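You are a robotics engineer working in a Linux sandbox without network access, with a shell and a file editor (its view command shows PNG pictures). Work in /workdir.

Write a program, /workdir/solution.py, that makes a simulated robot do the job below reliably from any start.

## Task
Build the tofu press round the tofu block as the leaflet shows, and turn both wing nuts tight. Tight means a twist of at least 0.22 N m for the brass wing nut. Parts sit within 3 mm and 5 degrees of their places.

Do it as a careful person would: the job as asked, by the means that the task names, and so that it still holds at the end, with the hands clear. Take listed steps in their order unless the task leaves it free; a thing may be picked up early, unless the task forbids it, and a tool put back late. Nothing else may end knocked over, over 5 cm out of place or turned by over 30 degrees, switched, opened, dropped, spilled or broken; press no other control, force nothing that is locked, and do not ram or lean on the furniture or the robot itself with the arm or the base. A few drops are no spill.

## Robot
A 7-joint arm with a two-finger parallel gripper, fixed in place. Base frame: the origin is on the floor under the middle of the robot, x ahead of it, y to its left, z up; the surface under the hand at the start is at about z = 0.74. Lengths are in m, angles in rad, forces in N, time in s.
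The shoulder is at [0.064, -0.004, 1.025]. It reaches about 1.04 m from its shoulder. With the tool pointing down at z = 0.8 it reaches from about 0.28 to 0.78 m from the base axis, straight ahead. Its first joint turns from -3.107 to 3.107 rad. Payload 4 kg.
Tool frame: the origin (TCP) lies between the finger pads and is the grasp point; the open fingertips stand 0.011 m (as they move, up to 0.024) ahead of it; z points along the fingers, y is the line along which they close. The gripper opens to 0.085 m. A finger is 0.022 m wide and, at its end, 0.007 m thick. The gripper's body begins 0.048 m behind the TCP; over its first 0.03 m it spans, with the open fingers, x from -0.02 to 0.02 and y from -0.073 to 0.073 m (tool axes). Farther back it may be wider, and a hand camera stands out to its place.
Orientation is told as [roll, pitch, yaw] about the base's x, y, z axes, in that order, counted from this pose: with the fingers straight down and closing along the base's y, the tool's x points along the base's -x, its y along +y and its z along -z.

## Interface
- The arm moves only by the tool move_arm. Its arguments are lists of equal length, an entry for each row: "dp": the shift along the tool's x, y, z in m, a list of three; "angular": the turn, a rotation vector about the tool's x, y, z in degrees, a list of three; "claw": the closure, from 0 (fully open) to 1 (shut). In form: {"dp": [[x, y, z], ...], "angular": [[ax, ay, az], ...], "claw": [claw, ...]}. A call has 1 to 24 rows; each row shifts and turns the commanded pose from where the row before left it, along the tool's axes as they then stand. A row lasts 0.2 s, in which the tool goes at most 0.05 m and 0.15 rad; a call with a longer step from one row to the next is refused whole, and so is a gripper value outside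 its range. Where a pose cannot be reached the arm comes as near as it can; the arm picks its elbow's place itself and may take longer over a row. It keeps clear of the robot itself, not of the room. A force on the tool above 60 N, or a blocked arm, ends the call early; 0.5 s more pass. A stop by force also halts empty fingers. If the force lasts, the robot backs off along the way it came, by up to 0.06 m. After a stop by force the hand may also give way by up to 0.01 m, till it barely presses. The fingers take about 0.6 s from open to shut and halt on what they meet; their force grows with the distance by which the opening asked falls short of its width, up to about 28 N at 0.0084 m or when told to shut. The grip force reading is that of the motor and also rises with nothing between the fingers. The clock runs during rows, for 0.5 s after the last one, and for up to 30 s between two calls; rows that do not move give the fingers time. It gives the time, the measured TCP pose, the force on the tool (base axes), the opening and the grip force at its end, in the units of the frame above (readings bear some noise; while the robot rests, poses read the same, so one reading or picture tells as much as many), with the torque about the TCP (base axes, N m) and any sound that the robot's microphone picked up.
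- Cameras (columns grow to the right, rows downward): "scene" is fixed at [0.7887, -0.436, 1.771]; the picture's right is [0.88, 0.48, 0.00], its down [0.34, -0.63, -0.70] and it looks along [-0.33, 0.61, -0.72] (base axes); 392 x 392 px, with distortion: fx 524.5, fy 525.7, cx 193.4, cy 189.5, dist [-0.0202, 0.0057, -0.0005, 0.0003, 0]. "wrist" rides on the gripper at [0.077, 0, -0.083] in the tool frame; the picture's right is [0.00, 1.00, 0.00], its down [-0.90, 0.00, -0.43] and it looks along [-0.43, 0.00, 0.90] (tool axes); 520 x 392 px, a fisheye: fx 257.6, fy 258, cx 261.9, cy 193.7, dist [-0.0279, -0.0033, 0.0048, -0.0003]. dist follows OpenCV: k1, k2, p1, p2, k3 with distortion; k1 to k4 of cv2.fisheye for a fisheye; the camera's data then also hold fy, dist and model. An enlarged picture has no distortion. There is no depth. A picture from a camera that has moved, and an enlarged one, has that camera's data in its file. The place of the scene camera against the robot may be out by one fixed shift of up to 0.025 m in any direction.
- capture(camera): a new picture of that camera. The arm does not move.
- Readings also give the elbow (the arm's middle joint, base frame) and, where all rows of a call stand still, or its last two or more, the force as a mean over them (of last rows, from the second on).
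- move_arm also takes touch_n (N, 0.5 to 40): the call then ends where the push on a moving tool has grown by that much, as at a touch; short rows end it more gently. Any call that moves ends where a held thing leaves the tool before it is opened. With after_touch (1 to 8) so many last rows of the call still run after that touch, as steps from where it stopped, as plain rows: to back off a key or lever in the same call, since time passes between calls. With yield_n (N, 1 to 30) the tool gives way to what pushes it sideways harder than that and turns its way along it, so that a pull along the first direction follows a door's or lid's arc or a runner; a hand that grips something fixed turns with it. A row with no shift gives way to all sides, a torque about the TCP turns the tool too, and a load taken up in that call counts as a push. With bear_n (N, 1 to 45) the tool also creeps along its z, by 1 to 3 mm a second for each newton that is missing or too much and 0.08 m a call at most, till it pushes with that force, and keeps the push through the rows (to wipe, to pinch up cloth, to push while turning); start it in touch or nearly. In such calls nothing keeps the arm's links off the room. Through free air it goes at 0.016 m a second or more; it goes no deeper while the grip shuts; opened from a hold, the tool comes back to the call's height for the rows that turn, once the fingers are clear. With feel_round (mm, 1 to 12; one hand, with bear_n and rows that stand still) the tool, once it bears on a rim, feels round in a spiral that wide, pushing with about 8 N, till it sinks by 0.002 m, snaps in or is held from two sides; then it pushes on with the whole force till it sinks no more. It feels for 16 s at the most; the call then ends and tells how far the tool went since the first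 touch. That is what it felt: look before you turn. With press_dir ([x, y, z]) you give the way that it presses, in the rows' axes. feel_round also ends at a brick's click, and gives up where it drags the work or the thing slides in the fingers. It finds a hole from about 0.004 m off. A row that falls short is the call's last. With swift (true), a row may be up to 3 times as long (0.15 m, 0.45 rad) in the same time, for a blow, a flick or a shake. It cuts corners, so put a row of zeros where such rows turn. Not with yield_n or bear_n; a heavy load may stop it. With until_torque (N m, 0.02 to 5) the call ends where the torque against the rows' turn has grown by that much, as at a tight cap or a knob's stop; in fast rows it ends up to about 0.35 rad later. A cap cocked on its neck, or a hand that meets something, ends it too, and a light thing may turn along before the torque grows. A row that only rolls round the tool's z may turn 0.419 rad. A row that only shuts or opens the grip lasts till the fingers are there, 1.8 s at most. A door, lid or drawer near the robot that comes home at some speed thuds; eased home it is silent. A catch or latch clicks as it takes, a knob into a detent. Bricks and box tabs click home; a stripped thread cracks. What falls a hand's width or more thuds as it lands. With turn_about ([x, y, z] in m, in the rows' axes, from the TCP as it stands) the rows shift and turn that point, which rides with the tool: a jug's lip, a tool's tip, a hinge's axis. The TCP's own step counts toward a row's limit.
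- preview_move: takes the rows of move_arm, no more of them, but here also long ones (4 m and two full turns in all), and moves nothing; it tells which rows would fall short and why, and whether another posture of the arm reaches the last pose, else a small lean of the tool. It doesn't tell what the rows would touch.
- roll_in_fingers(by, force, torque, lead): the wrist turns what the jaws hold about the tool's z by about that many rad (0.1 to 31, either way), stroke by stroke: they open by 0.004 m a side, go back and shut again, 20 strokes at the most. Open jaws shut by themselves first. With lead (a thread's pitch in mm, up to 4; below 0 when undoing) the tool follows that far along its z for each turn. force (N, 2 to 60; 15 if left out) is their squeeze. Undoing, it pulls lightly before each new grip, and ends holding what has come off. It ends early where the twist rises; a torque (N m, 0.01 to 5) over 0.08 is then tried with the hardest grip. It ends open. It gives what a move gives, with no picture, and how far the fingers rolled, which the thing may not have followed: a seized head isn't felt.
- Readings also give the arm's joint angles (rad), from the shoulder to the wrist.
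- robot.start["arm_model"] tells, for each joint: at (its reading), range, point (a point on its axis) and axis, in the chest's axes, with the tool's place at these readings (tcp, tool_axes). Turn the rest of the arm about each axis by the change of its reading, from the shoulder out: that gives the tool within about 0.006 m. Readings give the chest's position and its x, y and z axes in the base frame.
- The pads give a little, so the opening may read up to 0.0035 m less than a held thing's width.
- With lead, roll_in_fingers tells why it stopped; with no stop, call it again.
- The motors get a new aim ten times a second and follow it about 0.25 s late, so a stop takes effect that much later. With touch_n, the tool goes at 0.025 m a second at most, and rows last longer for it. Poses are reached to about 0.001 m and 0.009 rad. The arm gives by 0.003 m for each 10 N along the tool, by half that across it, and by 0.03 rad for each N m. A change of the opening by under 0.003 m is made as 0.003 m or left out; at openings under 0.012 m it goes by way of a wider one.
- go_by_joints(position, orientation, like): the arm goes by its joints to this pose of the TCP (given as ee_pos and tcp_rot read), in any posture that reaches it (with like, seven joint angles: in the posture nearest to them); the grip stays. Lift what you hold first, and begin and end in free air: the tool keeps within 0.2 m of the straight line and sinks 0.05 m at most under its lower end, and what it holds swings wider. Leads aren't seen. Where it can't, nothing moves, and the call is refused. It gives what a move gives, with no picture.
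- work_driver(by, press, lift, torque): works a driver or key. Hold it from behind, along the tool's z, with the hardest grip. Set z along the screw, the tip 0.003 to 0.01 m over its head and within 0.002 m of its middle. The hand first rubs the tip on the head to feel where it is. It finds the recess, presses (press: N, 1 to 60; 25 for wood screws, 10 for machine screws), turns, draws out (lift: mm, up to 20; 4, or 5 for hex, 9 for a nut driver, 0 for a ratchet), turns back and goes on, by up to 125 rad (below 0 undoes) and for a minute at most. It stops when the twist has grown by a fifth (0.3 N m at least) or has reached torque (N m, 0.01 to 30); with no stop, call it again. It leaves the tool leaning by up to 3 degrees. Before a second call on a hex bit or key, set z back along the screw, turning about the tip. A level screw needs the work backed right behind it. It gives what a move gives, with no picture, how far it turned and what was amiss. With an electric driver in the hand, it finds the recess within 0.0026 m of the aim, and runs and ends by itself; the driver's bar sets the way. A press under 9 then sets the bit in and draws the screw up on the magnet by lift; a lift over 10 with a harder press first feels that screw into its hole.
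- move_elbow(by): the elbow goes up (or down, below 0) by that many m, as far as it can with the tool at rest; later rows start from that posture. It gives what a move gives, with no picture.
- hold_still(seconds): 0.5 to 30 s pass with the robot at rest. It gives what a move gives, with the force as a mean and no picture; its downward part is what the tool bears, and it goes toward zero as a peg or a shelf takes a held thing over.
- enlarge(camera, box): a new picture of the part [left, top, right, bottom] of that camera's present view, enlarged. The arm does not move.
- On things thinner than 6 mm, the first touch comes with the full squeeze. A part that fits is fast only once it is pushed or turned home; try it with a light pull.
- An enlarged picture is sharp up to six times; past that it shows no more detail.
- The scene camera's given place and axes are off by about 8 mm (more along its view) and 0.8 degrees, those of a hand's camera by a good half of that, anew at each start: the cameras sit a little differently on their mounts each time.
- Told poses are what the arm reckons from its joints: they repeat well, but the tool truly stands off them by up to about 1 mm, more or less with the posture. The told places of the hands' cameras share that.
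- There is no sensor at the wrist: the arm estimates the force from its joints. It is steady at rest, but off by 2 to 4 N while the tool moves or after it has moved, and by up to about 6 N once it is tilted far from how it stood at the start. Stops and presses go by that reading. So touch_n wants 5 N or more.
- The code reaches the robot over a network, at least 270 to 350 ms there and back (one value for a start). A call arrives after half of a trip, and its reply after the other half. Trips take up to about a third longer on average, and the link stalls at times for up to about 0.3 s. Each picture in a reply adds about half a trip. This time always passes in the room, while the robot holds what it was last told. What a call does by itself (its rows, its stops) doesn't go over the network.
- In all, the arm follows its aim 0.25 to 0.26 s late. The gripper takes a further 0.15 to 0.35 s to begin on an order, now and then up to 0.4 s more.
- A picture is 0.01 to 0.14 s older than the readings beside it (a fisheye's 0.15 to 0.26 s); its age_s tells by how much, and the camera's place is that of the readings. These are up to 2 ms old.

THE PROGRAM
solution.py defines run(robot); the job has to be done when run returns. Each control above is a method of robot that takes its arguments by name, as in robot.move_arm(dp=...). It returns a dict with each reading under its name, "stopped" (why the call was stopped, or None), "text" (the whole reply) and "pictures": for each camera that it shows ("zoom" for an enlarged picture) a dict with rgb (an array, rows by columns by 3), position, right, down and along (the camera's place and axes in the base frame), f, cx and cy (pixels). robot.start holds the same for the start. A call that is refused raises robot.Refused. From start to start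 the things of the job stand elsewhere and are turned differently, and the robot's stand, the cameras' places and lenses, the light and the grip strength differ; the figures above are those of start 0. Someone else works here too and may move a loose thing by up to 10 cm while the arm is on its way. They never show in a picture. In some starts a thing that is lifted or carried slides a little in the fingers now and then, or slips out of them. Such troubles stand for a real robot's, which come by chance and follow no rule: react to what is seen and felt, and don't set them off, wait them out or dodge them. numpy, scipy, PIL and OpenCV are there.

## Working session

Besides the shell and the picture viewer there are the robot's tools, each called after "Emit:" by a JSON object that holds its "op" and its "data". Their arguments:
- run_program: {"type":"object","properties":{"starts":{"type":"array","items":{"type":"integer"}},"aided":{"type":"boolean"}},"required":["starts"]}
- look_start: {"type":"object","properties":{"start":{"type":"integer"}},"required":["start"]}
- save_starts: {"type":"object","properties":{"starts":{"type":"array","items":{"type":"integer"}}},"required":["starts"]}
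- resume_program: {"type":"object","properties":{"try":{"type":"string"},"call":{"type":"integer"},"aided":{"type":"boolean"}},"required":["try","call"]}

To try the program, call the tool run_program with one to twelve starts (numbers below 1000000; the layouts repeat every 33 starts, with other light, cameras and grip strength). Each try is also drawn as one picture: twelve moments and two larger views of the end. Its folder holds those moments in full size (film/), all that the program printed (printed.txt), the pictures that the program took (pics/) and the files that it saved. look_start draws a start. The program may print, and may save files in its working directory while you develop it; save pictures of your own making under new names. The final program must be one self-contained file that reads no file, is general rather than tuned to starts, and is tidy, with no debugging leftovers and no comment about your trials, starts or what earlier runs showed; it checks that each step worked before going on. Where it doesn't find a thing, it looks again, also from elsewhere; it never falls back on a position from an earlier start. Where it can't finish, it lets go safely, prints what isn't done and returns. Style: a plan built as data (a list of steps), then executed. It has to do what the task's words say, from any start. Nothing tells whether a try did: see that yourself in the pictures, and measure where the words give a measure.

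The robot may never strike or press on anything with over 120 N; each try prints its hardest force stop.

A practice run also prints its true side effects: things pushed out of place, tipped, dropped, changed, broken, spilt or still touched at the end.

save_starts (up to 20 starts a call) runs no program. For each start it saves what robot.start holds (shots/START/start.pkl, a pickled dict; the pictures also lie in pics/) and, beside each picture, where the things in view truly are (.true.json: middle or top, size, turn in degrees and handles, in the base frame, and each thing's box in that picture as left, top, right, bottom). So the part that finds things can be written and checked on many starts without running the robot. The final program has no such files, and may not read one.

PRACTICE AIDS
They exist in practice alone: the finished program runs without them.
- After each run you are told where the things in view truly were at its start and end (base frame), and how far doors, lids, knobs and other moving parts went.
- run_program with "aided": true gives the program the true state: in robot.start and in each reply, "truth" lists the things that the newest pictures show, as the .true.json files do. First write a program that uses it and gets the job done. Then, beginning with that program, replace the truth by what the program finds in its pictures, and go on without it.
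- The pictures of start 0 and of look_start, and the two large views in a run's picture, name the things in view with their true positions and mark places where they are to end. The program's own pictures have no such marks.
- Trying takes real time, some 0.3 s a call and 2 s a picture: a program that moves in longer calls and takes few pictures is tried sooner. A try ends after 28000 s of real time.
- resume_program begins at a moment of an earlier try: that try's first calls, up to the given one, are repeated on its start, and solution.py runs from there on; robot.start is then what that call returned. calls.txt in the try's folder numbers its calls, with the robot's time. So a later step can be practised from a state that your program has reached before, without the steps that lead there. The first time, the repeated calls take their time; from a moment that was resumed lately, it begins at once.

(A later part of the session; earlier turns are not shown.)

```bash
cd /workdir && cat src/b_vision.py
```

```text
# ---------------------------------------------------------------- pictures and edge fitting

BLOOM, CREASE = 0.5, 0.5


class Camera:
    """The hand camera: its lens, where it is said to sit, and the error found in that."""

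    def __init__(self, picture, tool):
        self.lens = picture
        self.mount = inv(tool) @ told_pose(picture)
        self.error = np.eye(4)

    def at(self, tool):
        return tool @ self.mount @ self.error


def told_pose(picture):
    T = np.eye(4)
    axes = np.array([picture["right"], picture["down"], picture["along"]], float).T
    T[:3, :3] = Rotation.from_matrix(axes).as_matrix()
    T[:3, 3] = picture["position"]
    return T


def to_pixels(lens, points):
    """Pixels of points given in the camera's frame."""
    x, y, z = np.moveaxis(points, -1, 0)
    if lens.get("model") == "fisheye":
        radius = np.hypot(x, y) + 1e-12
        angle = np.minimum(np.arctan2(radius, z), 1.5)
        scale = angle * np.polyval(np.r_[lens["dist"][::-1], 1], angle ** 2) / radius
    else:
        scale = 1 / np.maximum(z, 1e-4)
    return np.stack([lens["f"] * x * scale + lens["cx"], lens.get("fy", lens["f"]) * y * scale + lens["cy"]], -1)


def in_picture(lens, pixels, margin):
    height, width = lens["rgb"].shape[:2]
    inside = ((pixels >= margin) & (pixels <= np.array([width, height]) - 1 - margin)).all(-1)
    if lens.get("model") == "fisheye":
        inside &= norm(pixels - [lens["cx"], lens["cy"]]) < 0.5 * width - margin
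    return inside


class View:
    """One picture of the hand camera, with the pose and the opening of the hand."""

    def __init__(self, picture, camera, opening):
        self.lens, self.camera = picture, camera
        self.tool = told_pose(picture) @ inv(camera.mount)
        self.hand = hand(opening).fingers
        self.rgb = cv2.GaussianBlur(picture["rgb"].astype(np.float32), (0, 0), 0.6)
        self.tone = 40 * np.log(self.rgb + 40)

    @property
    def eye(self):
        return self.camera.at(self.tool)

    def world(self, thing):
        return self.tool @ thing.pose if thing.held else thing.pose

    def pixels(self, points):
        return to_pixels(self.lens, apply(inv(self.eye), points))

    def sample(self, image, pixels):
        flat = pixels.reshape(len(pixels), -1, 2).astype(np.float32)
        values = cv2.remap(image, flat[..., 0], flat[..., 1], cv2.INTER_LINEAR, borderMode=cv2.BORDER_REPLICATE)
        return values.reshape(pixels.shape[:-1] + image.shape[2:])

    def sees(self, points, things=(), margin=4):
        """Which points are in the picture and hidden neither by the hand nor by the things."""
        eye = self.eye[:3, 3]
        seen = in_picture(self.lens, self.pixels(points), margin)
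        solids = [(self.tool, prism, 1.5 * MM) for prism in self.hand]
        solids += [(self.world(t), t.shape, 0.0) for t in things if t.pose is not None]
        for T, solid, grown in solids:
            back = inv(T)
            seen[seen] = ~solid.hides(apply(back, eye), apply(back, points[seen]), grown)
        return seen


class Edges:
    """The visible edge points of a thing in a view, and the contrast across each of them."""
    STEP = 0.5

    def __init__(self, view, thing, things, reach):
        shape, T, eye = thing.shape, view.world(thing), view.eye
        sight = unit(apply(inv(T), eye[:3, 3]) - shape.points)
        a, b = (shape.first * sight).sum(1), (shape.second * sight).sum(1)
        outline = a * b < 0
        corner = unit(shape.first + shape.second)
        grazing = unit(np.cross(shape.tangents, sight))
        grazing *= np.sign((grazing * corner).sum(1))[:, None]
        bevel = np.where(shape.smooth, 0, shape.bevel)[:, None]
        local = shape.points + bevel * (np.where(outline[:, None], grazing, corner) - np.sqrt(2) * corner)
        keep = np.where(shape.smooth, outline, np.maximum(a, b) > 0.02)
        keep &= abs((shape.tangents * sight).sum(1)) < 0.97
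        keep[keep] = view.sees(apply(T, shape.points[keep] + 0.15 * MM * corner[keep]), things)
        self.view, self.thing, self.count = view, thing, int(keep.sum())
        if not self.count:
            return
        local, self.outline, self.lengths = local[keep], outline[keep], shape.lengths[keep]
        points = apply(T, local)
        self.at = view.pixels(points)
        slope = np.stack([(view.pixels(points + 1e-5 * axis) - self.at) / 1e-5 for axis in np.eye(3)], -1)
        along = unit(np.einsum("nij,nj->ni", slope, shape.tangents[keep] @ T[:3, :3].T))
        self.across = np.c_[-along[:, 1], along[:, 0]]
        push = np.einsum("ni,nij->nj", self.across, slope)
        self.scale = norm(push)
        own, seen = push @ T[:3, :3], push @ eye[:3, :3]
        self.by_thing = np.c_[own, np.cross(local - shape.middle, own)]
        self.by_bloom = np.sign((own * grazing[keep]).sum(1)) * self.outline
        self.by_camera = -np.c_[seen, np.cross(apply(inv(eye), points), seen)]
        span = int(np.clip(reach * np.median(self.scale), 3, 70) / self.STEP)
        self.offsets = np.arange(-span, span + 1) * self.STEP
        steps = np.arange(-span - 2, span + 3) * self.STEP
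        width = np.clip(self.lengths * self.scale / 2, 1, 5)[:, None, None, None]
        grid = (self.at[:, None, None] + steps[None, :, None, None] * self.across[:, None, None]
                + np.linspace(-1, 1, 5)[None, None, :, None] * width * along[:, None, None])
        profile = view.sample(view.tone, grid).mean(2)
        self.contrast = norm(profile[:, 4:] - profile[:, :-4])

    def peaks(self, reach):
        """For each point the offset in pixels of the likeliest edge nearby, and its contrast."""
        c = self.contrast
        near = np.exp(-0.5 * (self.offsets[1:-1] / np.maximum(reach * self.scale, 1.5)[:, None] / 0.6) ** 2)
        crest = (c[:, 1:-1] >= c[:, :-2]) & (c[:, 1:-1] > c[:, 2:])
        rows, best = np.arange(len(c)), np.argmax(crest * np.sqrt(c[:, 1:-1]) * near, axis=1) + 1
        left, top, right = c[rows, best - 1], c[rows, best], c[rows, best + 1]
        fine = np.clip(0.5 * (left - right) / np.minimum(left - 2 * top + right, -1e-6), -0.5, 0.5)
        return self.offsets[best] + fine * self.STEP, top * crest[rows, best - 1]

    def support(self, moves):
        """How much contrast lies under the edges after each of these small moves of the thing."""
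        strength = self.contrast / (self.contrast + 6)
        strength = (strength - strength.mean(1, keepdims=True)) * self.lengths[:, None]
        index = np.rint((moves @ self.by_thing.T - self.offsets[0]) / self.STEP).astype(int)
        return strength[np.arange(self.count), np.clip(index, 0, len(self.offsets) - 1)].sum(1)


def nudge(thing, move):
    """Moves a thing by a small twist about its middle, in its own axes."""
    middle = pose(thing.shape.middle)
    thing.pose = thing.pose @ middle @ pose(move[:3], move[3:]) @ inv(middle)


def visible_edges(views, thing, things, reach):
    edges = [Edges(view, thing, things, reach) for view in views]
    return [e for e in edges if e.count]


def sweep(views, thing, things, directions):
    """Tries a grid of moves along the given twists (each at full range) and takes the best."""
    directions = np.array(directions, float)
    reach = norm(directions[:, :3]).max() + norm(directions[:, 3:]).max() * norm(thing.shape.size) / 3
    edges = visible_edges(views, thing, things, 1.3 * reach)
    if not edges:
        return
    steps = np.linspace(-1, 1, 17)
    moves = np.array(list(itertools.product(steps, repeat=len(directions)))) @ directions
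    for e in edges:
        blur = reach / 16 * np.median(e.scale) / e.STEP
        e.contrast = ndimage.maximum_filter1d(e.contrast, 2 * int(blur / 2) + 1, axis=1)
    nudge(thing, moves[np.argmax(sum(e.support(moves) for e in edges))])


def fit(views, free, things, camera_sigma=None, reaches=(2, 1.2, 0.8, 0.6, 0.5)):
    """Refines poses so that the things' edges lie on those in the pictures.

    `free` maps each thing to how far it may be off, as six sigmas in its own axes. With
    `camera_sigma` the camera's error is refined too. Returns, for each thing, the share of its
    visible outline that was found and the length of that outline.
    """
    own = [np.r_[sigma, BLOOM] for sigma in free.values()]
    sigmas = np.concatenate(own + ([camera_sigma] if camera_sigma is not None else []))
    moved = np.zeros(len(sigmas))
    for reach in np.array(reaches) * MM:
        rows, misses, weights, noises, found = [], [], [], [], {}
        for k, thing in enumerate(free):
            hit = total = 0.0
            for e in visible_edges(views, thing, things, 1.5 * reach):
                miss, contrast = e.peaks(reach)
                noise = np.hypot(0.3, 0.12 * MM * e.scale)
                row = np.zeros((e.count, len(sigmas)))
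                row[:, 7 * k:7 * k + 7] = np.c_[e.by_thing, e.by_bloom]
                if camera_sigma is not None:
                    row[:, -6:] = e.by_camera
                miss = miss - e.by_bloom * moved[7 * k + 6]
                trust = contrast ** 2 / (contrast ** 2 + 16) * np.where(e.outline, 1, CREASE)
                rows.append(row)
                misses.append(miss)
                weights.append(trust * e.lengths / (15 * MM) / noise ** 2)
                noises.append(np.maximum(1.5 * noise, 0.3 * reach * e.scale))
                hit += e.lengths[e.outline & (contrast > 2) & (abs(miss) < 3 * noise)].sum()
                total += e.lengths[e.outline].sum()
            found[thing] = (hit / max(total, 1e-9), total)
        if not rows:
            break
        rows, misses, weights, noises = map(np.concatenate, (rows, misses, weights, noises))
        step = np.zeros(len(sigmas))
        for _ in range(8):
            w = weights / (1 + ((misses - rows @ step) / noises) ** 2) ** 2
            step = np.linalg.solve(rows.T @ (rows * w[:, None]) + np.diag(sigmas ** -2.0),
                                   rows.T @ (w * misses) - moved / sigmas ** 2)
        moved += step
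        for k, thing in enumerate(free):
            nudge(thing, step[7 * k:7 * k + 6])
        if camera_sigma is not None:
            views[0].camera.error = views[0].camera.error @ pose(step[-6:-3], step[-3:])
    fit.bloom = moved[6::7]
    return found


def sigmas(x, y, z, roll, pitch, yaw):
    """Six uncertainties, given in mm and degrees."""
    return np.r_[np.array([x, y, z]) * MM, np.array([roll, pitch, yaw]) * DEG]


def in_plane(normal, sliding, leaving, spinning, tipping):
    """Uncertainties (mm, degrees) of a thing that can slide and spin on a plane with this normal."""
    along = abs(normal) > 0.7
    return sigmas(*np.where(along, leaving, sliding), *np.where(along, spinning, tipping))


def track(views, thing, things, distance, angle):
    """Follows a thing that may have slid on the table or between the pads; tells how well it fits."""
    first, normal, second = thing.pose[:3, :3] if thing.held else thing.pose[[0, 2, 1], :3]
    sigma = in_plane(normal, 4, 0.3, 5, 0.3)
    zero, results, before = np.zeros(3), [], thing.pose
    for far in (False, True):
        thing.pose = before
        if far:
            sweep(views, thing, things, [np.r_[first * distance, zero], np.r_[second * distance, zero],
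                                         np.r_[zero, normal * angle]])
        results.append((fit(views, {thing: sigma}, things)[thing][0] - 0.02 * far, thing.pose))
    share, thing.pose = max(results, key=lambda result: result[0])
    return share
```

```bash
cd /workdir && cat src/d_arm.py src/e_bench.py
```

```text
# ---------------------------------------------------------------- the arm

class Trouble(Exception):
    """Something did not go as it should; the step may be tried again."""


class Kinematics:
    """The arm with its elbow up, as two links and a ball wrist."""

    def __init__(self, start):
        model = start["arm_model"]
        points, axes = np.array(model["point"]), np.array(model["axis"])
        self.limits = np.array(model["range"])
        self.shoulder = np.array(start["chest position"]) + [*points[0, :2], points[1, 2]]
        self.upper = abs((points[3] - points[1]) @ axes[2])
        self.fore = abs((points[5] - points[3]) @ axes[4])
        self.hand = abs((np.array(model["tcp"]) - points[5]) @ axes[6])
        self.near, self.far = self.span(self.limits[3, 1] - 0.06), self.span(0.25)

    def span(self, elbow):
        return np.sqrt(self.upper ** 2 + self.fore ** 2 + 2 * self.upper * self.fore * np.cos(elbow))

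    def wrist(self, tool):
        return tool[..., :3, 3] - self.hand * tool[..., :3, 2] - self.shoulder

    def joints(self, tool):
        """The joint angles for one tool pose or many; they are NaN where it is out of reach."""
        wrist = self.wrist(tool)
        span = np.clip(norm(wrist), self.near, self.far)
        elbow = np.arccos((span ** 2 - self.upper ** 2 - self.fore ** 2) / (2 * self.upper * self.fore))
        swing = np.arctan2(wrist[..., 1], wrist[..., 0])
        lean = np.arctan2(norm(wrist[..., :2]), wrist[..., 2]) - np.arcsin(self.fore * np.sin(elbow) / span)
        side = np.stack([-np.sin(swing), np.cos(swing), 0 * swing], -1)
        along = np.stack([np.sin(lean + elbow) * np.cos(swing), np.sin(lean + elbow) * np.sin(swing),
                          np.cos(lean + elbow)], -1)
        R = np.stack([np.cross(side, along), side, along], -2) @ tool[..., :3, :3]
        way = np.where(R[..., 0, 2] > -0.18 * abs(R[..., 1, 2]), 1, -1)
        q = np.stack([swing, lean, 0 * swing, elbow, -np.arctan2(way * R[..., 1, 2], way * R[..., 0, 2]),
                      way * np.arccos(np.clip(R[..., 2, 2], -1, 1)),
                      np.arctan2(way * R[..., 2, 1], way * R[..., 2, 0])], -1)
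        free = ((q > self.limits[:, 0] + 0.05) & (q < self.limits[:, 1] - 0.05)).all(-1)
        free &= (abs(norm(wrist) - span) < 1e-6) & (abs(q[..., 6]) < self.limits[6, 1] - 0.15)
        return np.where(free[..., None], q, np.nan)

    def reaches(self, tool):
        return np.isfinite(self.joints(tool)[..., 0])

    def tool(self, q):
        elbow = pose(self.shoulder) @ turn(z=q[0]) @ turn(y=q[1]) @ shift(z=self.upper) @ turn(y=q[3])
        return (elbow @ shift(z=self.fore) @ turn(z=-q[4]) @ turn(y=q[5]) @ turn(z=np.pi - q[6])
                @ shift(z=self.hand))

    def within_reach(self, tool, radius=np.inf):
        """The pose, moved level towards or away from the shoulder as far as the arm needs."""
        wrist = self.wrist(tool)
        out = norm(wrist[..., :2])
        least, most = (np.sqrt(np.maximum(span ** 2 - wrist[..., 2] ** 2, 0.03)) for span in (self.near, self.far))
        moved = tool.copy()
        moved[..., :2, 3] += unit(wrist[..., :2]) * (np.clip(np.minimum(out, radius), least, most) - out)[..., None]
        return moved


def between(a, b, count):
    """Poses on the straight way from a to b, without a itself."""
    move = twist(inv(a) @ b)
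    return [a @ pose(move[:3] * t, move[3:] * t) for t in np.arange(1, count + 1) / count]


def row_count(a, b, step, angle):
    move = twist(inv(a) @ b)
    return max(1, int(np.ceil(max(norm(move[:3]) / step, norm(move[3:]) / angle))))


class Arm:
    """Moves and readings. Rows count from the commanded pose, `aim`, which the tool keeps near."""
    PLAY = np.r_[np.full(3, 0.5 * MM), np.full(3, 0.25 * DEG)]
    STILL = np.zeros(6)

    def __init__(self, robot):
        self.robot, self.kin, self.claw = robot, Kinematics(robot.start), 0.0
        self.read(robot.start)
        self.aim = self.tool

    def read(self, reply):
        self.tool = pose(reply["ee_pos"], Rotation.from_euler("xyz", reply["tcp_rot"]).as_rotvec()) @ DOWN
        self.opening, self.angles = reply["opening"], np.array(reply["joint angles"])
        self.force = np.array(reply.get("mean force", reply["wrist_force"]))
        self.torque = np.array(reply["wrist_torque"])
        self.stopped, self.text = reply["stopped"], reply["text"]

    def send(self, rows, **options):
        """Runs rows given as twists; False if they were stopped early."""
        for part in np.array_split(np.array(rows), -(-len(rows) // 24)):
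            self.read(self.robot.move_arm(dp=part[:, :3].tolist(), angular=(part[:, 3:] / DEG).tolist(),
                                          claw=[self.claw] * len(part), **options))
            if self.stopped:
                self.aim = self.tool
                return False
            for row in part:
                self.aim = self.aim @ pose(row[:3], row[3:])
        if not options:
            ahead = np.clip(twist(inv(self.tool) @ self.aim), -self.PLAY, self.PLAY)
            self.aim = self.tool @ pose(ahead[:3], ahead[3:])
        return True

    def follow(self, poses, step=0.03, angle=7 * DEG, **options):
        way = [self.aim]
        for goal in poses:
            way += between(way[-1], goal, row_count(way[-1], goal, step, angle))
        return self.send([twist(inv(a) @ b) for a, b in zip(way, way[1:])] + [self.STILL] * 2, **options)

    def rest(self, seconds=0.5):
        self.read(self.robot.hold_still(seconds=seconds))

    def grip(self, opening):
        self.claw = float(np.clip(1 - opening / WIDEST, 0, 1))
        self.send([self.STILL])

    def take_posture(self, goal):
        """Goes to a pose in free air by the joints, ending with the elbow up."""
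        try:
            self.read(self.robot.go_by_joints(
                position=goal[:3, 3].tolist(), like=self.kin.joints(goal).tolist(),
                orientation=Rotation.from_matrix((goal @ DOWN)[:3, :3]).as_euler("xyz").tolist()))
        except self.robot.Refused:
            return False
        self.aim = self.tool if self.stopped else goal
        return True


# ---------------------------------------------------------------- looking and moving among the things

CLEAR_Z = TABLE_Z + 0.155


class Bench:
    """The robot at its table, and what it knows of the things there."""

    def __init__(self, robot):
        self.robot, self.arm = robot, Arm(robot)
        self.kin = self.arm.kin
        self.camera = Camera(robot.start["pictures"]["wrist"], self.arm.tool)
        self.things, self.load, self.rim, self.barred = [], None, None, set()

    def where(self, thing, tool=None):
        return (self.arm.tool if tool is None else tool) @ thing.pose if thing.held else thing.pose

    def outline(self, *things):
        return np.vstack([apply(self.where(t), t.shape.points) for t in things])

    def wide_view(self):
        return View(self.robot.capture(camera="wrist")["pictures"]["wrist"], self.camera, self.arm.opening)

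    def close_views(self, points, margin=8, most=3):
        """Enlarged pictures that together hold these points."""
        lens = self.camera.lens
        size = np.array(lens["rgb"].shape[1::-1])
        pixels = np.clip(to_pixels(lens, apply(inv(self.camera.at(self.arm.tool)), points)), 0, size)
        low, high = pixels.min(0) - margin, pixels.max(0) + margin
        count = int(np.clip(np.ceil((high - low).max() / max((high - low).min(), 150) - 0.15), 1, most))
        half = np.clip(max((high - low).min(), (high - low).max() / count) / 2, 44, 130)
        slack = np.maximum((high - low) / 2 - half, 0) * (count > 1)
        views = []
        for t in np.linspace(-1, 1, count):
            middle = np.clip((low + high) / 2 + t * slack, half, size - half)
            reply = self.robot.enlarge(camera="wrist", box=[int(v) for v in np.r_[middle - half, middle + half]])
            views.append(View(reply["pictures"]["zoom"], self.camera, self.arm.opening))
        return views

    def lowest(self, tool):
        points = [hand(self.arm.opening).corners]
        if self.load:
            points.append(apply(self.load.pose, self.load.shape.corners))
        return apply(tool, np.vstack(points))[:, 2].min()

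    def aloft(self, tool, radius=np.inf):
        return self.kin.within_reach(lifted(tool, max(0, CLEAR_Z - self.lowest(tool))), radius)

    def move(self, *poses, **options):
        if not self.arm.follow(poses, **options):
            raise Trouble("the arm was stopped: " + self.arm.stopped)

    def travel(self, goal):
        """Rises above everything, swings round by the joints and comes down to the goal."""
        start, end = self.aloft(self.arm.tool), self.aloft(goal)
        first, last = self.kin.joints(start), self.kin.joints(end)
        if not self.kin.reaches(end):
            raise Trouble("a pose is out of reach")
        way = [start]
        if self.kin.reaches(start):
            count = int(np.ceil(max(abs(last - first).max() / 0.12, norm(end[:3, 3] - start[:3, 3]) / 0.03)))
            way += [self.aloft(self.kin.tool(first + (last - first) * t), 0.58 + 0.2 * abs(2 * t - 1) ** 3)
                    for t in np.arange(1, count) / count] + [end]
        self.move(*way, step=0.04)
        if abs(self.arm.angles - last).max() > 0.3 and not self.arm.take_posture(end):
            self.move(end)
        self.move(self.kin.within_reach(goal))
```

```bash
cd /workdir && cat src/f_plan.py src/g_hands.py src/h_nuts.py
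```

```text
# ---------------------------------------------------------------- choosing grips

ROOM = 9 * MM
HOVER = 0.06


def gap(opening, tool, things):
    """The least distance between the hand and the things, which are given as (shape, pose)."""
    body, least = hand(opening), np.inf
    for shape, T in things:
        least = min(least, shape.distance(apply(inv(T) @ tool, body.points)).min(),
                    body.distance(apply(inv(tool) @ T, shape.points)).min())
    return least


class Relief:
    """A map of the heights of the things on the table, each a little wider than it is."""
    CELL, HALF = 2.5 * MM, 1.25

    def __init__(self, things):
        steps = np.arange(-self.HALF, self.HALF, self.CELL)
        self.spots = np.stack(np.meshgrid(steps, steps, indexing="ij"), -1)
        self.heights = np.full(self.spots.shape[:2], TABLE_Z)
        for thing in things:
            corners = apply(thing.pose, thing.shape.corners)
            low, high = self.cells(np.array([corners.min(0) - 0.01, corners.max(0) + 0.01]))
            area = np.s_[low[0]:high[0], low[1]:high[1]]
            for prism in thing.shape.prisms:
                self.heights[area] = np.maximum(self.heights[area], prism.tops(thing.pose, self.spots[area], 4 * MM))

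    def cells(self, points):
        return np.clip(np.rint((points[..., :2] + self.HALF) / self.CELL).astype(int), 0, len(self.heights) - 1)

    def clears(self, points):
        cells = self.cells(points)
        return (points[..., 2] > self.heights[cells[..., 0], cells[..., 1]] - 1e-4).all(-1)

    def free_spots(self, middle, rim, count=12):
        """The roomiest places inside the rim and within easy reach of the arm, with their room."""
        spots = self.spots[::4, ::4]
        room = ndimage.distance_transform_edt(self.heights[::4, ::4] <= TABLE_Z) * 4 * self.CELL
        room *= (abs(norm(spots - middle) - 0.48) < 0.14) & ((spots @ rim[:, :2].T + rim[:, 2]).max(-1) < 0)
        while count and room.max() > 0.035:
            best = np.unravel_index(np.argmax(room), room.shape)
            yield spots[best], room[best]
            room[norm(spots - spots[best]) < 0.06] = 0
            count -= 1


@dataclass
class Move:
    """How to take a part (a grip, and the tool's pose on it), and where to: a target or a rest."""
    part: Thing
    grip: Grip
    approach: np.ndarray
    to: np.ndarray
    final: bool
    cost: float


class Planner:
    """Finds grips that take a part to its place, by way of the table where no single grip does."""

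    def __init__(self, bench, part):
        self.kin, self.rim, self.barred = bench.kin, bench.rim, bench.barred
        self.part, self.kind = part, part.kind
        self.relief = Relief([t for t in bench.things if t is not part and t.pose is not None])

    def effort(self, tools):
        """How awkward poses are for the arm; infinite where they, or the way up, are out of reach."""
        q = self.kin.joints(tools)
        effort = (q[..., 6] / 2.6) ** 4 + (q[..., 4] / 1.5) ** 2 + (q[..., 5] / 1.9) ** 6 + (0.3 / q[..., 3]) ** 2
        above = lifted(tools, HOVER + 0.02)
        swerve = norm((self.kin.within_reach(above) - above)[..., :2, 3])
        free = np.isfinite(effort) & (swerve < 0.025) & self.kin.reaches(self.kin.within_reach(lifted(tools, 0.16)))
        return np.where(free, effort + swerve / 0.02, np.inf)

    def efforts(self, tools, grips):
        """The effort of each of the grips, with the tool at these poses and the hand over the table."""
        possible = (tools[:, 2, 2] < -np.cos(53 * DEG)) & (abs(tools[:, 2, 1]) < np.sin(25 * DEG))
        lowest = np.einsum("nij,nj->ni", grips.corners[possible], tools[possible, 2, :3]).min(1, initial=0.1)
        possible[possible] = lowest + tools[possible, 2, 3] > TABLE_Z + 1.5 * MM
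        efforts = np.full(len(tools), np.inf)
        efforts[possible] = self.effort(tools[possible])
        return efforts

    def has_room(self, tool, grip):
        return self.relief.clears(apply(tool, hand(grip.width + 2 * ROOM).points))

    def placements(self):
        for spot, room in self.relief.free_spots(self.kin.shoulder[:2], self.rim):
            for rest, yaw in itertools.product(self.kind.rests, np.arange(12) * 30 * DEG):
                T = self.kind.resting(rest, *spot, yaw)
                points = apply(T, self.kind.shape.points[::3])
                if all(self.relief.clears(points + [*side, 0]) for side in circle(0, 0, 0.012, 4)):
                    yield T, 0.05 / room + norm(spot - self.part.pose[:2, 3])

    def first_move(self, targets, entry):
        move = self.search(targets, entry, [], self.kind.fitting)
        placements = [] if move else list(self.placements())
        for skew in np.array([0, 4, -4, 7, -7, 11, -11]) * DEG:
            move = move or self.search(targets, entry, placements, self.kind.handling, skew)
        return move

    def search(self, targets, entry, placements, grips, skew=0.0):
        """The first move of the cheapest chain of moves; room for the hand is checked as needed."""
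        approaches = np.array([grip.askew(skew) for grip in grips.all])
        tools = [self.part.pose @ approaches] + [T @ grips.tools for T, _ in placements]
        tolls = np.array([np.inf] + [5 + toll for _, toll in placements])
        efforts = np.array([self.efforts(row, grips) for row in tools])
        efforts[0, [(self.part, grip) in self.barred for grip in grips.all]] = np.inf
        endings = np.array([self.effort(lifted(T, entry) @ grips.tools) for T in targets])
        endings[:, len(self.kind.grips):] = np.inf
        checked = set()
        while True:
            values, stops = [grips.costs + endings.min(0)], []
            for _ in range(4 if placements else 0):
                onward = efforts + (tolls + (efforts + values[-1]).min(1))[:, None]
                stops.append(onward.argmin(0))
                values.append(grips.costs + onward.min(0))
            totals = np.array(values) + efforts[0]
            if skew:
                totals[0] = np.inf
            if totals.min() == np.inf:
                return None
            depth, first = np.unravel_index(totals.argmin(), totals.shape)
            chain, n = [0], first
            for level in reversed(range(depth)):
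                chain.append(stops[level][n])
                n = np.argmin(efforts[chain[-1]] + values[level])
            if checked.issuperset(chain):
                goal = placements[chain[1] - 1][0] if depth else targets[endings[:, first].argmin()]
                return Move(self.part, grips.all[first], approaches[first], goal, not depth,
                            totals.min() + abs(skew) / DEG)
            for k in set(chain) - checked:
                for n in np.flatnonzero(np.isfinite(efforts[k])):
                    if not self.has_room(tools[k][n], grips.all[n]):
                        efforts[k, n] = np.inf
                checked.add(k)


# ---------------------------------------------------------------- taking, putting down and fitting

FOUND = 0.6
BED_PLAY = sigmas(2, 2, 0.4, 0.03, 0.03, 1)


class Lost(Trouble):
    """A thing is not where it was thought to be."""

    def __init__(self, thing):
        super().__init__(f"the {thing.name} is not where it was")
        self.thing = thing


class Handler(Bench):
    """Takes parts and sets them down, looking before and after."""

    def measure(self, thing):
        """Looks closely at a thing on the table or in the hand; tells how far it had moved."""
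        before = thing.pose
        views = self.close_views(self.outline(thing), 14)
        share = track(views, thing, self.things, 7 * MM, 8 * DEG)
        moved = norm(apply(thing.pose, thing.shape.corners) - apply(before, thing.shape.corners)).max()
        note("  measure", snap(views, self.things, [thing]), thing.name, share, tw(inv(before) @ thing.pose))
        if share < FOUND:
            thing.pose = before
            raise Lost(thing)
        return moved

    def lower(self, tool, push=9):
        """Goes gently to a pose; tells how far above it something stopped the hand."""
        if self.arm.follow([tool], step=4 * MM, touch_n=push):
            return 0.0
        note("  lower stopped", self.arm.stopped, self.arm.force, tw(inv(tool) @ self.arm.tool))
        return self.arm.tool[2, 3] - tool[2, 3]

    def rise(self, height, step=0.012):
        straight = lifted(self.arm.aim, min(height, 0.03))
        self.move(self.kin.within_reach(straight), self.kin.within_reach(lifted(self.arm.aim, height)), step=step)

    def take(self, move):
        """Picks a part up; False if it was found so far from its place that the grip must be chosen anew."""
        part, grip, arm = move.part, move.grip, self.arm
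        arm.grip(grip.width + 2 * ROOM)
        self.travel(lifted(part.pose @ move.approach, HOVER))
        if self.measure(part) > 5 * MM:
            return False
        tool = part.pose @ move.approach
        self.move(self.kin.within_reach(lifted(tool, 0.04)))
        if self.lower(tool) > 2 * MM:
            self.barred.add((part, grip))
            raise Trouble(f"the hand met something on its way to the {part.name}")
        arm.grip(grip.width - part.kind.squeeze)
        note("  grip", part.name, arm.opening * 1000, arm.stopped, arm.force)
        if abs(arm.opening - grip.width + min(part.kind.squeeze - MM, 0) ) > 6 * MM:
            arm.grip(grip.width + 2 * ROOM)
            raise Lost(part)
        slid = twist(inv(arm.tool) @ part.pose @ move.approach) * [1, 0, 1, 0, 1, 0]
        part.pose, part.held, self.load = pose(slid[:3], slid[3:]) @ inv(grip.tool), True, part
        if part.kind is TOFU_BLOCK:
            part.shape = tofu_block(arm.opening / MM)
        self.width = grip.width
        self.rise(HOVER + 0.02)
        self.measure(part)
        return True

    def let_go(self, room=ROOM):
        part = self.load
        part.pose, part.shape, part.held, self.load = self.where(part), part.kind.shape, False, None
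        self.arm.grip(self.width + 2 * room)

    def put_down(self, place):
        part = self.load
        self.travel(lifted(place, HOVER) @ inv(part.pose))
        self.measure(part)
        self.move(self.kin.within_reach(lifted(place, 0.02) @ inv(part.pose)), step=0.015)
        if self.lower(lifted(place, 0.5 * MM) @ inv(part.pose)) > 4 * MM:
            raise Trouble(f"there is no room to put the {part.name} down")
        self.let_go()
        part.pose = place
        self.rise(HOVER)
        self.measure(part)

    def fetch(self, kind, seats, entry):
        """Gets a part of this kind into the hand, held so that it can go to one of the seats; tells which."""
        for _ in range(8):
            targets = [self.bed.pose @ seat for seat in seats]
            moves = [Planner(self, t).first_move(targets, entry) for t in self.things if t.kind is kind and not t.placed]
            if not any(moves):
                raise Trouble(f"no grip on the {kind.name} is within reach")
            move = min(filter(None, moves), key=lambda m: m.cost)
            note(" move", kind.name, move.final, move.cost, tw(move.part.pose), tw(move.to))
            if self.take(move):
                if move.final:
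                    return inv(self.bed.pose) @ move.to
                self.put_down(move.to)
        raise Trouble(f"the {kind.name} could not be got into a fitting grip")

    def look_at_bed(self):
        """Measures the bed with what is built on it, and the part in the hand."""
        bed, before = self.bed, self.bed.pose
        bed.pose = on_table(*before[:2, 3], heading(before))
        points = apply(bed.pose, bed.shape.points)
        views = self.close_views(np.vstack([points, self.outline(self.load)]) if self.load else points, 0)
        free = {bed: BED_PLAY}
        if self.load:
            free[self.load] = in_plane(self.load.pose[1, :3], 3, 0.3, 5, 0.3)
            p0 = self.load.pose
        found = fit(views, free, self.things, reaches=(3, 2, 1.2, 0.8, 0.6, 0.5))
        note("  bed", snap(views, self.things, free), tw(inv(before) @ bed.pose), np.array(found[bed]), *([tw(inv(p0) @ self.load.pose), np.array(found[self.load])] if self.load else []))
        if found[bed][0] < 0.4:
            bed.pose = before
            raise Lost(bed)
        for thing in self.things:
            if thing.placed:
                thing.pose = bed.pose @ inv(before) @ thing.pose
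        if self.load and found[self.load][0] < FOUND:
            self.measure(self.load)

    def tool_for(self, seat, height=0.0):
        return self.bed.pose @ lifted(seat, height) @ inv(self.load.pose)

    def line_up(self, seat, height):
        """Holds the load that high over its seat, looking and correcting till it is true."""
        for _ in range(4):
            self.move(self.kin.within_reach(self.tool_for(seat, height)), step=0.01)
            aimed = self.tool_for(seat, height)
            self.look_at_bed()
            corners = apply(self.load.pose, self.load.shape.corners)
            if norm(apply(aimed, corners) - apply(self.tool_for(seat, height), corners)).max() < 1.2 * MM:
                break
        self.move(self.tool_for(seat, height), step=0.003)

    def release_height(self, seat):
        """How far over its seat the load must be let go for the fingers to keep off what is built."""
        built = [(t.shape, t.pose) for t in self.things if t.placed or t is self.bed]
        for height in np.arange(0.7, 6, 0.5) * MM:
            if gap(self.width + 6 * MM, self.tool_for(seat, height), built) > 1.2 * MM:
                return height
        raise Trouble(f"the {self.load.name} sits badly in the fingers")

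    def misfit(self, part, seat):
        """How far a part is from its seat, in m and rad."""
        off = twist(inv(self.bed.pose @ seat @ pose(part.shape.middle)) @ self.where(part) @ pose(part.shape.middle))
        return off

    def fit_in(self, seat, entry):
        part = self.load
        self.travel(self.tool_for(seat, entry + 0.04))
        self.measure(part)
        self.look_at_bed()
        for aside in np.array([(0, 0), (0, 0), (0, 1), (0, -1), (1, 0), (-1, 0)]) * MM:
            self.line_up(seat @ shift(*aside), entry + 5 * MM)
            height = self.release_height(seat)
            note("  at entry", self.misfit(part, seat) * [1e3, 1e3, 1e3, 57.3, 57.3, 57.3], height * 1000)
            short = self.lower(self.tool_for(seat @ shift(*aside), height))
            self.look_at_bed()
            off = self.misfit(part, seat)
            note("  down", short * 1000, off * [1e3, 1e3, 1e3, 57.3, 57.3, 57.3], self.arm.force)
            if off[2] < height + np.clip(entry / 2, 2 * MM, 4 * MM) and norm(off[3:]) < 2 * DEG:
                break
            self.rise(entry + 5 * MM - short)
        else:
            raise Trouble(f"the {part.name} does not go into its place")
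        self.let_go(3 * MM)
        part.pose = self.bed.pose @ seat
        self.rise(0.05)
        self.look_at_bed()
        views = self.close_views(self.outline(part))
        found = fit(views, {part: sigmas(2, 2, 1, 1, 1, 2)}, self.things, reaches=(1.2, 0.8, 0.6, 0.5))[part]
        off = self.misfit(part, seat)
        note("  placed", snap(views, self.things, [part]), off * [1e3, 1e3, 1e3, 57.3, 57.3, 57.3], np.array(found))
        part.placed = True


# ---------------------------------------------------------------- turning the wing nuts

PITCH = 1.25 * MM
BAR_TOP = (SHOULDER + 14) * MM
ROUND_HUB, ROUND_WINGS = 21 * MM, 60 * MM
WING_LAG = 30 * DEG
TWIST_FELT, TWIST_WANTED = 0.4, 0.6


class NutTurner:
    """Turns a wing nut by half turns. The fingers lie loosely round its hub and push its wings."""

    def __init__(self, bench, nut):
        self.bench, self.arm, self.nut = bench, bench.arm, nut
        planner = Planner(bench, nut)
        out = nut.pose[:2, 3] - bench.kin.shoulder[:2]
        sweep = np.array([turn(z=a) for a in np.arange(0, 181, 15) * DEG])
        options = []
        for lean, start in itertools.product(np.array([0, 6, 10, 14, 18]) * DEG, np.arange(24) * 15 * DEG):
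            self.stance = (turn(z=np.arctan2(out[1], out[0])) @ turn(y=-lean) @ DOWN @ turn(z=start)
                           @ shift(z=5 * MM - fingertip(ROUND_HUB)))
            tools = self.tool() @ sweep
            effort = planner.effort(tools).max() + lean / (10 * DEG)
            if effort < np.inf and all(planner.relief.clears(apply(T, hand(ROUND_WINGS).points)) for T in tools):
                options.append((effort, self.stance))
        if not options:
            raise Trouble("there is no room to turn the wing nut")
        self.stance = min(options, key=lambda option: option[0])[1]

    def tool(self, roll=0.0):
        return shift(*self.nut.pose[:3, 3] + [0, 0, 13 * MM]) @ self.stance @ turn(z=roll)

    def roll(self, angle, step, **options):
        count = max(1, round(abs(angle) / step))
        return self.arm.send([np.r_[np.zeros(5), angle / count]] * count, **options)

    def height(self):
        """Looks at the nut; tells how far it is above the bar."""
        nut, things = self.nut, self.bench.things
        views = self.bench.close_views(self.bench.outline(nut), 20, 1)
        before = nut.pose
        sweep(views, nut, things, [sigmas(0, 0, 4, 0, 0, 0), sigmas(0, 0, 0, 0, 0, 20)])
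        share = fit(views, {nut: sigmas(0.3, 0.3, 2, 0.1, 0.1, 10)}, things)[nut][0]
        note("  nut", snap(views, things, [nut]), share, tw(inv(before) @ nut.pose), (inv(self.bench.bed.pose) @ nut.pose)[2, 3] * 1000)
        if share < FOUND:
            raise Lost(nut)
        height = (inv(self.bench.bed.pose) @ nut.pose)[2, 3] - BAR_TOP
        nut.pose = shift(*before[:2, 3], nut.pose[2, 3]) @ turn(z=heading(nut.pose))
        return height

    def feels_tight(self):
        """Turns on in small steps while the twist is there but not yet as wanted."""
        felt = []
        for _ in range(12):
            self.roll(4 * DEG, 4 * DEG)
            felt.append(self.arm.torque[2])
            if len(felt) > 1 and min(felt[-2:]) > TWIST_WANTED or len(felt) > 4 and max(felt) < TWIST_FELT / 2:
                break
        note("  felt", np.array(felt), self.arm.opening * 1000)
        return min(felt[-2:]) > TWIST_WANTED

    def stroke(self, start):
        """One stroke from that roll of the hand to the end of its half turn; True if the nut is tight."""
        self.bench.move(self.tool(start), angle=20 * DEG)
        self.arm.grip(ROUND_HUB)
        before = heading(self.arm.tool)
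        tight = not self.roll(np.pi - start, 8 * DEG, until_torque=TWIST_FELT) and self.feels_tight()
        turned = (before - heading(self.arm.tool) + 0.5) % (2 * np.pi) - 0.5
        self.arm.grip(ROUND_WINGS)
        drop = min(PITCH * turned / (2 * np.pi), self.nut.pose[2, 3] - self.bench.bed.pose[2, 3] - BAR_TOP)
        self.nut.pose = shift(*self.nut.pose[:3, 3] - [0, 0, drop]) @ turn(z=heading(self.arm.tool) + WING_LAG)
        return tight

    def alignment(self):
        """The roll in the hand's half turn at which the fingers can shut on either side of the wings."""
        return (heading(self.tool()) - heading(self.nut.pose) + WING_LAG / 2 + WING_LAG) % np.pi - WING_LAG

    def tighten(self):
        self.arm.grip(ROUND_WINGS)
        self.bench.travel(lifted(self.tool(self.alignment()), 0.03))
        self.height()
        if self.bench.lower(self.tool(self.alignment())) > 2 * MM:
            raise Trouble("the hand met something at the wing nut")
        for _ in range(20):
            start = self.alignment()
            self.roll(start - twist(inv(self.tool()) @ self.arm.aim @ turn(z=-np.pi / 2))[5] - np.pi / 2, 22 * DEG)
            tight = self.stroke(start)
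            note("  stroke", start / DEG, tight, self.arm.angles[[2, 6]])
            if tight:
                break
        height = self.height()
        self.bench.rise(0.04)
        if not tight or height > 1.5 * MM:
            raise Trouble("the wing nut does not go down tight on the bar")
```

```bash
cd /workdir && for f in build.sh harness.py snap.py aid.py x4.py x7.py replay.py held.py sheet.py; do echo "=== $f"; cat dev/$f; done; cat runs/025_start0/note.txt | tail -40
```

```text
=== build.sh
#!/bin/bash
# usage: build.sh experiment.py  -> solution.py with harness
cd /workdir; cat src/*.py dev/harness.py dev/snap.py "$@" > solution.py; python3 -m py_compile solution.py
=== harness.py

import pickle as _pk, time as _time, traceback as _tb
class _Spy:
    def __init__(s,r): s._r=r; s.start=r.start; s.Refused=r.Refused; s.log=[('start',{},r.start)]; s.truth=r.start.get('truth')
    def __getattr__(s,n):
        f=getattr(s._r,n)
        def g(**k):
            try: r=f(**k)
            except s.Refused as e: s.log.append((n,k,str(e))); note('REFUSED',n,str(e)[:200]); raise
            s.log.append((n,k,r))
            if r.get('truth'): s.truth=r['truth']
            return r
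        return g
_F=open('note.txt','w')
def note(*a):
    print(*[np.round(x,2).tolist() if isinstance(x,(np.ndarray,float,np.floating)) else x for x in a],file=_F,flush=True)
def tw(T): return twist(T)*[1e3,1e3,1e3,1/DEG,1/DEG,1/DEG]
def run(robot):
    spy=_Spy(robot)
    try: main(spy)
    except Exception: note(_tb.format_exc()); print(_tb.format_exc()[-600:])
    finally: _pk.dump(spy.log,open('log.pkl','wb'))
=== snap.py

import os as _os
_os.makedirs('ov',exist_ok=True); _N=[0]
def overlay(view,things,show,k=1.5):
    im=cv2.resize(view.lens['rgb'][:,:,::-1],None,fx=k,fy=k,interpolation=cv2.INTER_CUBIC)
    for t in show:
        if t.pose is None: continue
        e=Edges(view,t,things,0.001)
        if not e.count: continue
        miss,c=e.peaks(0.0006); noise=np.hypot(0.3,0.12e-3*e.scale)
        for p,m,cc,n,o in zip(e.at,miss,c,noise,e.outline):
            q=(p+0.5)*k-0.5
            cv2.circle(im,(int(q[0]*16),int(q[1]*16)),20 if o else 12,(0,255,0) if cc>2 and abs(m)<3*n else (0,0,255),-1,cv2.LINE_AA,4)
    return im
def snap(views,things,show):
    _N[0]+=1
    for i,v in enumerate(views): cv2.imwrite(f'ov/{_N[0]:03d}_{i}.jpg',overlay(v,things,show))
    return '#%d'%_N[0]
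=== aid.py

_K={'steel press bed':PRESS_BED,'slatted drain board':DRAIN_BOARD,'firm tofu block':TOFU_BLOCK,'long side board':LONG_BOARD,'short end board':SHORT_BOARD,'press lid':PRESS_LID,'dark cross bar':CROSS_BAR,'brass wing nut':WING_NUT,'board rack':Kind('rack',RACK),'blue tofu dish':Kind('dish',DISH)}
def truth_things(robot):
    out=[]
    for t in robot.truth:
        if t['name'] in _K:
            k=_K[t['name']]; sh=k.shape; R=turn(z=t['yaw']*DEG)@turn(x=t.get('tilt',0)*DEG)
            out.append(Thing(k.name,sh,shift(*t['centre'])@R@shift(*-sh.middle),kind=k))
            if sh is not NUT: out[-1].pose[2,3]=t['foot_top_z'][0]
    return out
def tr(robot,*names):
    for t in robot.truth:
        if any(n in t['name'] for n in names): note('   truth',t['name'],t['centre'],t['yaw'],t.get('tilt'),t['foot_top_z'])
def view_pose(b,c,d,yaw,tilt):
    R=turn(z=yaw)@turn(y=tilt)@DOWN; e=R@b.camera.mount
    R[:3,3]=c-d*e[:3,2]-e[:3,3]; return R
def aided_setup(robot,cls):
    b=cls(robot); T0=list(robot.truth); survey_views(b); robot.truth=T0; b.things=truth_things(robot); b.bed=bed=[t for t in b.things if t.shape is BED][0]
    b.rim=ConvexHull(np.vstack([apply(t.pose,t.shape.corners)[:,:2] for t in b.things])).equations
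    c=bed.pose[:3,3]; az=np.arctan2(c[1],c[0]-.06); V=[]
    for rel,d,tilt in ((-2.6,.33,0),(-1.3,.3,.3),(0,.42,.1),(1.3,.3,0),(2.6,.33,.3)):
        g=view_pose(b,c,d,az+np.pi+rel,tilt); g=b.aloft(g)
        b.travel(g); V+=b.close_views(b.outline(bed),15,1)
    for re in ((8,6,4,3),(4,3,2,1.5,1),(2,1.2,.8,.6,.5)):
        q=fit(V,{t:sigmas(1,1,.2,.1,.1,1) for t in b.things if t.shape not in (RACK,DISH)},b.things,sigmas(5,5,5,.5,.5,.5),re)
    note('cam',twist(b.camera.error)*1000,tw(bed.pose))
    return b,bed
def of(b,shape): return [t for t in b.things if t.shape is shape]
def save_state(b,name='state.pkl'):
    _pk.dump(([(t.name,t.pose,t.placed,t.held) for t in b.things],b.camera.error,b.camera.mount,b.rim,b.arm.claw,b.width),open(name,'wb'))
def resumed(robot,cls,run,name='state.pkl'):
    st=_pk.load(open(f'/workdir/runs/{run}/{name}','rb')); now=robot.start
    robot.start=_pk.load(open(f'/workdir/shots/{int(run.split("start")[1])%33}/start.pkl','rb'))
    b=cls(robot); robot.start=now; b.arm.rest(); b.arm.aim=b.arm.tool
    KN={k.name:k for k in _K.values()}
    b.things=[Thing(t[0],KN[t[0]].shape,t[1],len(t)>3 and t[3],t[2],KN[t[0]]) for t in st[0]]
    b.camera.error,b.camera.mount,b.rim=st[1:4]; b.bed=of(b,BED)[0]; b.load=next((t for t in b.things if t.held),None)
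    b.arm.claw=st[4] if len(st)>4 else 1-b.arm.opening/WIDEST; b.width=st[5] if len(st)>4 else 0
    return b
def survey_views(b):
    V=[b.wide_view()]
    for az in np.linspace(100,-55,7)*DEG:
        g=shift(*b.kin.shoulder[:2],0)@turn(z=az)@shift(.47,0,TABLE_Z+.42)@turn(z=np.pi/2)@turn(y=12*DEG)@DOWN
        b.travel(g); V.append(b.wide_view())
    return V
def relocate(b,robot,thing):
    note('LOST',thing.name,tw(b.where(thing)),'held',thing.held,'op',b.arm.opening*1000)
    if b.load and b.arm.opening<b.width-.008: b.load.pose=b.where(b.load); b.load.held=False; b.load.shape=b.load.kind.shape; b.load=None; b.arm.grip(WIDEST)
    b.arm.aim=b.arm.tool; b.rise(.05); b.move(b.aloft(lifted(b.arm.aim,.15))); b.wide_view()
    for t in truth_things(robot):
        c=[x for x in b.things if x.kind is t.kind and not x.held]
        d=[norm(x.pose[:3,3]-t.pose[:3,3]) for x in c]
        if c and min(d)>.004 and not c[np.argmin(d)].placed:
            x=thing if thing.kind is t.kind and not thing.held else c[np.argmin(d)]; note('  MOVED',t.name,tw(x.pose),'->',tw(t.pose)); x.pose=t.pose
    tr(robot,thing.name.split()[0])
=== x4.py

STEPS=[(DRAIN_BOARD,shift(z=.018),.004),(TOFU_BLOCK,shift(z=.032),.003)]+[(LONG_BOARD,shift(0,s*.036,.014),.009) for s in (1,-1)]+[(SHORT_BOARD,shift(s*.054,0,.022)@QUARTER_TURN,.061) for s in (1,-1)]+[(PRESS_LID,shift(z=.073),.009),(CROSS_BAR,shift(z=.104),.027)]+[(WING_NUT,shift(s*.088,0,.1235),.007) for s in (1,-1)]
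def main(robot):
    b,bed=aided_setup(robot,Handler); nuts=[]
    for k,seat,entry in STEPS:
        note('STEP',k.name,len(robot.log))
        seats=[seat@turn(z=a) for a in np.arange(0,6.28,np.pi/(6 if k is WING_NUT else 1))]
        for attempt in range(3):
            try:
                if not b.load: s=b.fetch(k,seats,entry+5*MM)
                part=b.load; b.fit_in(s,entry); break
            except Trouble as e:
                note('TROUBLE',str(e),len(robot.log)); print(k.name,e)
                relocate(b,robot,getattr(e,'thing',None) or b.load or [t for t in b.things if t.kind is k and not t.placed][0])
        else: return
        if k is WING_NUT: NutTurner(b,part).tighten(); nuts.append(part)
    NutTurner(b,nuts[0]).tighten()
    b.rise(.05); note('END',len(robot.log)); save_state(b)
=== x7.py

def main(robot):
    now=robot.start; robot.start=_pk.load(open('/workdir/shots/0/start.pkl','rb')); b=Handler(robot); arm=b.arm; arm.claw=1; arm.rest(); arm.aim=arm.tool
    def st():
        r=robot.enlarge(camera='wrist',box=[130,100,390,360]); t=min(r['truth'],key=lambda t:norm(np.array(t['centre'])-arm.tool[:3,3]))
        note(arm.text.split('\n')[0],arm.tool[2,3]*1000,apply(inv(arm.tool),t['centre'])*1000,t['tilt'],arm.opening*1000,arm.stopped)
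    st()
    for k in range(12):
        arm.follow([lifted(arm.aim,.012)],step=.012); st()
        if arm.stopped: break
    for k in range(6):
        if arm.stopped: break
        arm.follow([shift(y=.05*(-1)**k)@arm.aim],step=.02); st()
=== replay.py
"""usage: replay.py runfolder : runs solution.py on the logged replies, in /tmp/rp"""
import sys,pickle,os,types,shutil
run=os.path.abspath(sys.argv[1]); log=pickle.load(open(run+'/log.pkl','rb'))
shutil.rmtree('/tmp/rp',ignore_errors=True); os.makedirs('/tmp/rp'); os.chdir('/tmp/rp')
class End(BaseException): pass
class R:
    class Refused(Exception): pass
    start=log[0][2]; i=0
    def __getattr__(s,n):
        def g(**k):
            R.i+=1
            if R.i>=len(log): raise End('log over')
            if log[R.i][0]!=n: raise End(f'call {R.i}: {n} but log has {log[R.i][0]}')
            if isinstance(log[R.i][2],str): raise R.Refused(log[R.i][2])
            return log[R.i][2]
        return g
m=types.ModuleType('sol'); sys.modules['sol']=m
exec(compile(open('/workdir/solution.py').read(),'/workdir/solution.py','exec'),m.__dict__)
m._pk=types.SimpleNamespace(dump=lambda *a:None,load=pickle.load)
try: m.run(R())
except End as e: print('END',e)
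=== held.py
import sys; sys.path.insert(0,'dev')
from dbg import *
S=load(('a_geom',)); globals().update({k:v for k,v in S.__dict__.items() if not k.startswith('__')})
np.set_printoptions(precision=1,suppress=True,linewidth=200)
def T(r): return pose(r["ee_pos"], Rotation.from_euler("xyz", r["tcp_rot"]).as_rotvec()) @ DOWN
log=pickle.load(open(sys.argv[1]+'/log.pkl','rb')); last=None
for i,(n,k,r) in enumerate(log):
    if isinstance(r,str): continue
    if 'ee_pos' in r: tool,op,gf,cl=T(r),r['opening'],r['gripper_force'],r['clock']
    if r.get('truth') and gf>1 and n!='start':
        t=min(r['truth'],key=lambda t:norm(np.array(t['centre'])-tool[:3,3]) if 'bed' not in t['name'] else 9)
        if cl!=last: print(i,cl,t['name'][:12],'op %.1f gf %.0f'%(op*1e3,gf),apply(inv(tool),t['centre'])*1000,t['tilt'],'z %.3f'%tool[2,3])
        last=cl
=== sheet.py
import sys,cv2,numpy as np
out=sys.argv[1]; cols=int(sys.argv[2]); rot=int(sys.argv[3]); sz=int(sys.argv[4])
ims=[]
for f in sys.argv[5:]:
    im=cv2.imread(f)
    if rot: im=im[::-1,::-1].copy()
    s=sz/max(im.shape[:2]); im=cv2.resize(im,None,fx=s,fy=s,interpolation=cv2.INTER_AREA if s<1 else cv2.INTER_CUBIC)
    c=np.zeros((sz,sz,3),np.uint8); c[:im.shape[0],:im.shape[1]]=im[:sz,:sz]
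    cv2.putText(c,f.split('/')[-1][:-4],(4,14),0,0.45,(0,255,255),1); ims.append(c)
while len(ims)%cols: ims.append(np.zeros_like(ims[0]))
cv2.imwrite(out,np.vstack([np.hstack(ims[i:i+cols]) for i in range(0,len(ims),cols)]))
  grip long board 12.2 None [-1.42, -1.0, 0.18]
  measure #25 long board 1.0 [0.34, 0.12, -0.35, -0.33, -0.16, -0.23]
  measure #26 long board 0.96 [-0.0, -0.06, -0.01, -0.13, 0.03, -0.1]
  bed #27 [-0.03, -0.14, 0.38, 0.0, 0.0, 0.02] [0.97, 0.78] [-0.02, -0.07, 0.04, -0.04, -0.01, -0.03] [0.96, 0.25]
  bed #28 [-0.23, -0.08, -0.3, -0.0, -0.0, 0.01] [0.8, 0.74] [-1.44, -0.06, 1.01, -0.02, 0.75, -0.05] [0.99, 0.27]
  bed #29 [-0.09, 0.09, 0.05, -0.0, -0.0, 0.01] [0.8, 0.79] [-1.54, -0.08, 1.24, -0.03, 0.78, -0.01] [0.96, 0.28]
  bed #30 [0.16, 0.03, 0.06, 0.0, 0.0, 0.01] [0.85, 0.83] [1.55, 0.06, -1.11, 0.01, -0.8, -0.01] [0.94, 0.28]
  bed #31 [0.06, -0.06, -0.0, -0.0, -0.0, -0.01] [0.82, 0.82] [1.36, 0.04, -1.1, -0.02, -0.64, 0.03] [0.98, 0.28]
  at entry [0.08, -0.06, 13.41, -0.0, -0.27, 0.05] 0.7
  bed #32 [0.05, -0.09, 0.23, 0.0, -0.0, -0.05] [0.84, 0.9] [-0.46, 0.04, 0.51, 0.0, 0.18, 0.03] [0.91, 0.33]
  down 0.0 [-0.14, 0.09, 0.99, -0.0, -0.09, 0.13] [-0.08, 0.47, 0.07]
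  bed #33 [-0.05, 0.09, 0.25, -0.0, -0.0, 0.02] [0.94, 0.88]
  placed #34 [-0.31, 0.03, -0.31, 0.18, 0.0, 0.14] [0.97, 0.37]
STEP long board 179
 move long board False 8.06 [302.71, 727.93, 746.06, 0.01, -0.01, -52.34] [490.0, 440.0, 740.0, -0.0, -0.0, -120.0]
  measure #35 long board 0.92 [-0.36, -1.84, -0.03, -0.03, 0.03, -0.59]
  grip long board 12.2 None [-0.78, -1.05, -1.06]
  measure #36 long board 0.92 [-1.95, 0.27, -0.02, -0.29, 2.51, -0.35]
  measure #37 long board 1.0 [2.72, 0.06, -3.48, 0.02, -3.8, -0.12]
  measure #38 long board 0.97 [-0.12, 0.12, 0.03, -0.05, 0.01, -0.15]
 move long board True 0.18 [490.16, 440.04, 740.03, -0.02, 0.06, -120.15] [333.42, 417.91, 754.31, 0.01, 0.0, -77.32]
  measure #39 long board 0.96 [-0.12, 0.14, 0.1, 0.08, -0.04, -0.04]
  grip long board 12.2 None [-1.23, 0.38, -1.08]
TROUBLE the arm was stopped: stopped in row 8: the held thing left the tool; the commanded pose is now the measured one 209
LOST long board [490.47, 439.56, 815.61, 0.23, -0.19, -120.32] held True op 0.0
  MOVED long board [490.47, 439.56, 815.61, 0.23, -0.19, -120.32] -> [493.0, 447.0, 740.0, -0.0, -0.0, -121.0]
   truth long side board [0.263, 0.402, 0.788] -77.0 0 [0.754, 0.822]
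   truth long side board [0.493, 0.447, 0.774] -121.0 0 [0.74, 0.808]
 move long board True 0.19 [493.0, 447.0, 740.0, -0.0, -0.0, -121.0] [333.42, 417.91, 754.31, 0.01, 0.0, -77.32]
  measure #40 long board 0.99 [-0.87, -0.08, 0.09, 0.02, 0.0, -0.11]
  grip long board 12.2 None [0.84, 0.42, -1.81]
TROUBLE the arm was stopped: stopped in row 10: the held thing left the tool; the commanded pose is now the measured one 222
LOST long board [492.9, 447.18, 820.39, 0.07, -0.12, -121.29] held True op 0.0
  MOVED long board [492.9, 447.18, 820.39, 0.07, -0.12, -121.29] -> [475.44, 438.0, 740.0, 52.38, -90.73, -90.73]
   truth long side board [0.263, 0.402, 0.788] -77.0 0 [0.754, 0.822]
   truth long side board [0.446, 0.455, 0.746] -120.0 90 [0.74, 0.752]
TROUBLE no grip on the long board is within reach 226
LOST long board [475.44, 438.0, 740.0, 52.38, -90.73, -90.73] held False op 85.1
   truth long side board [0.263, 0.402, 0.788] -77.0 0 [0.754, 0.822]
   truth long side board [0.446, 0.455, 0.746] -120.0 90 [0.74, 0.752]
```

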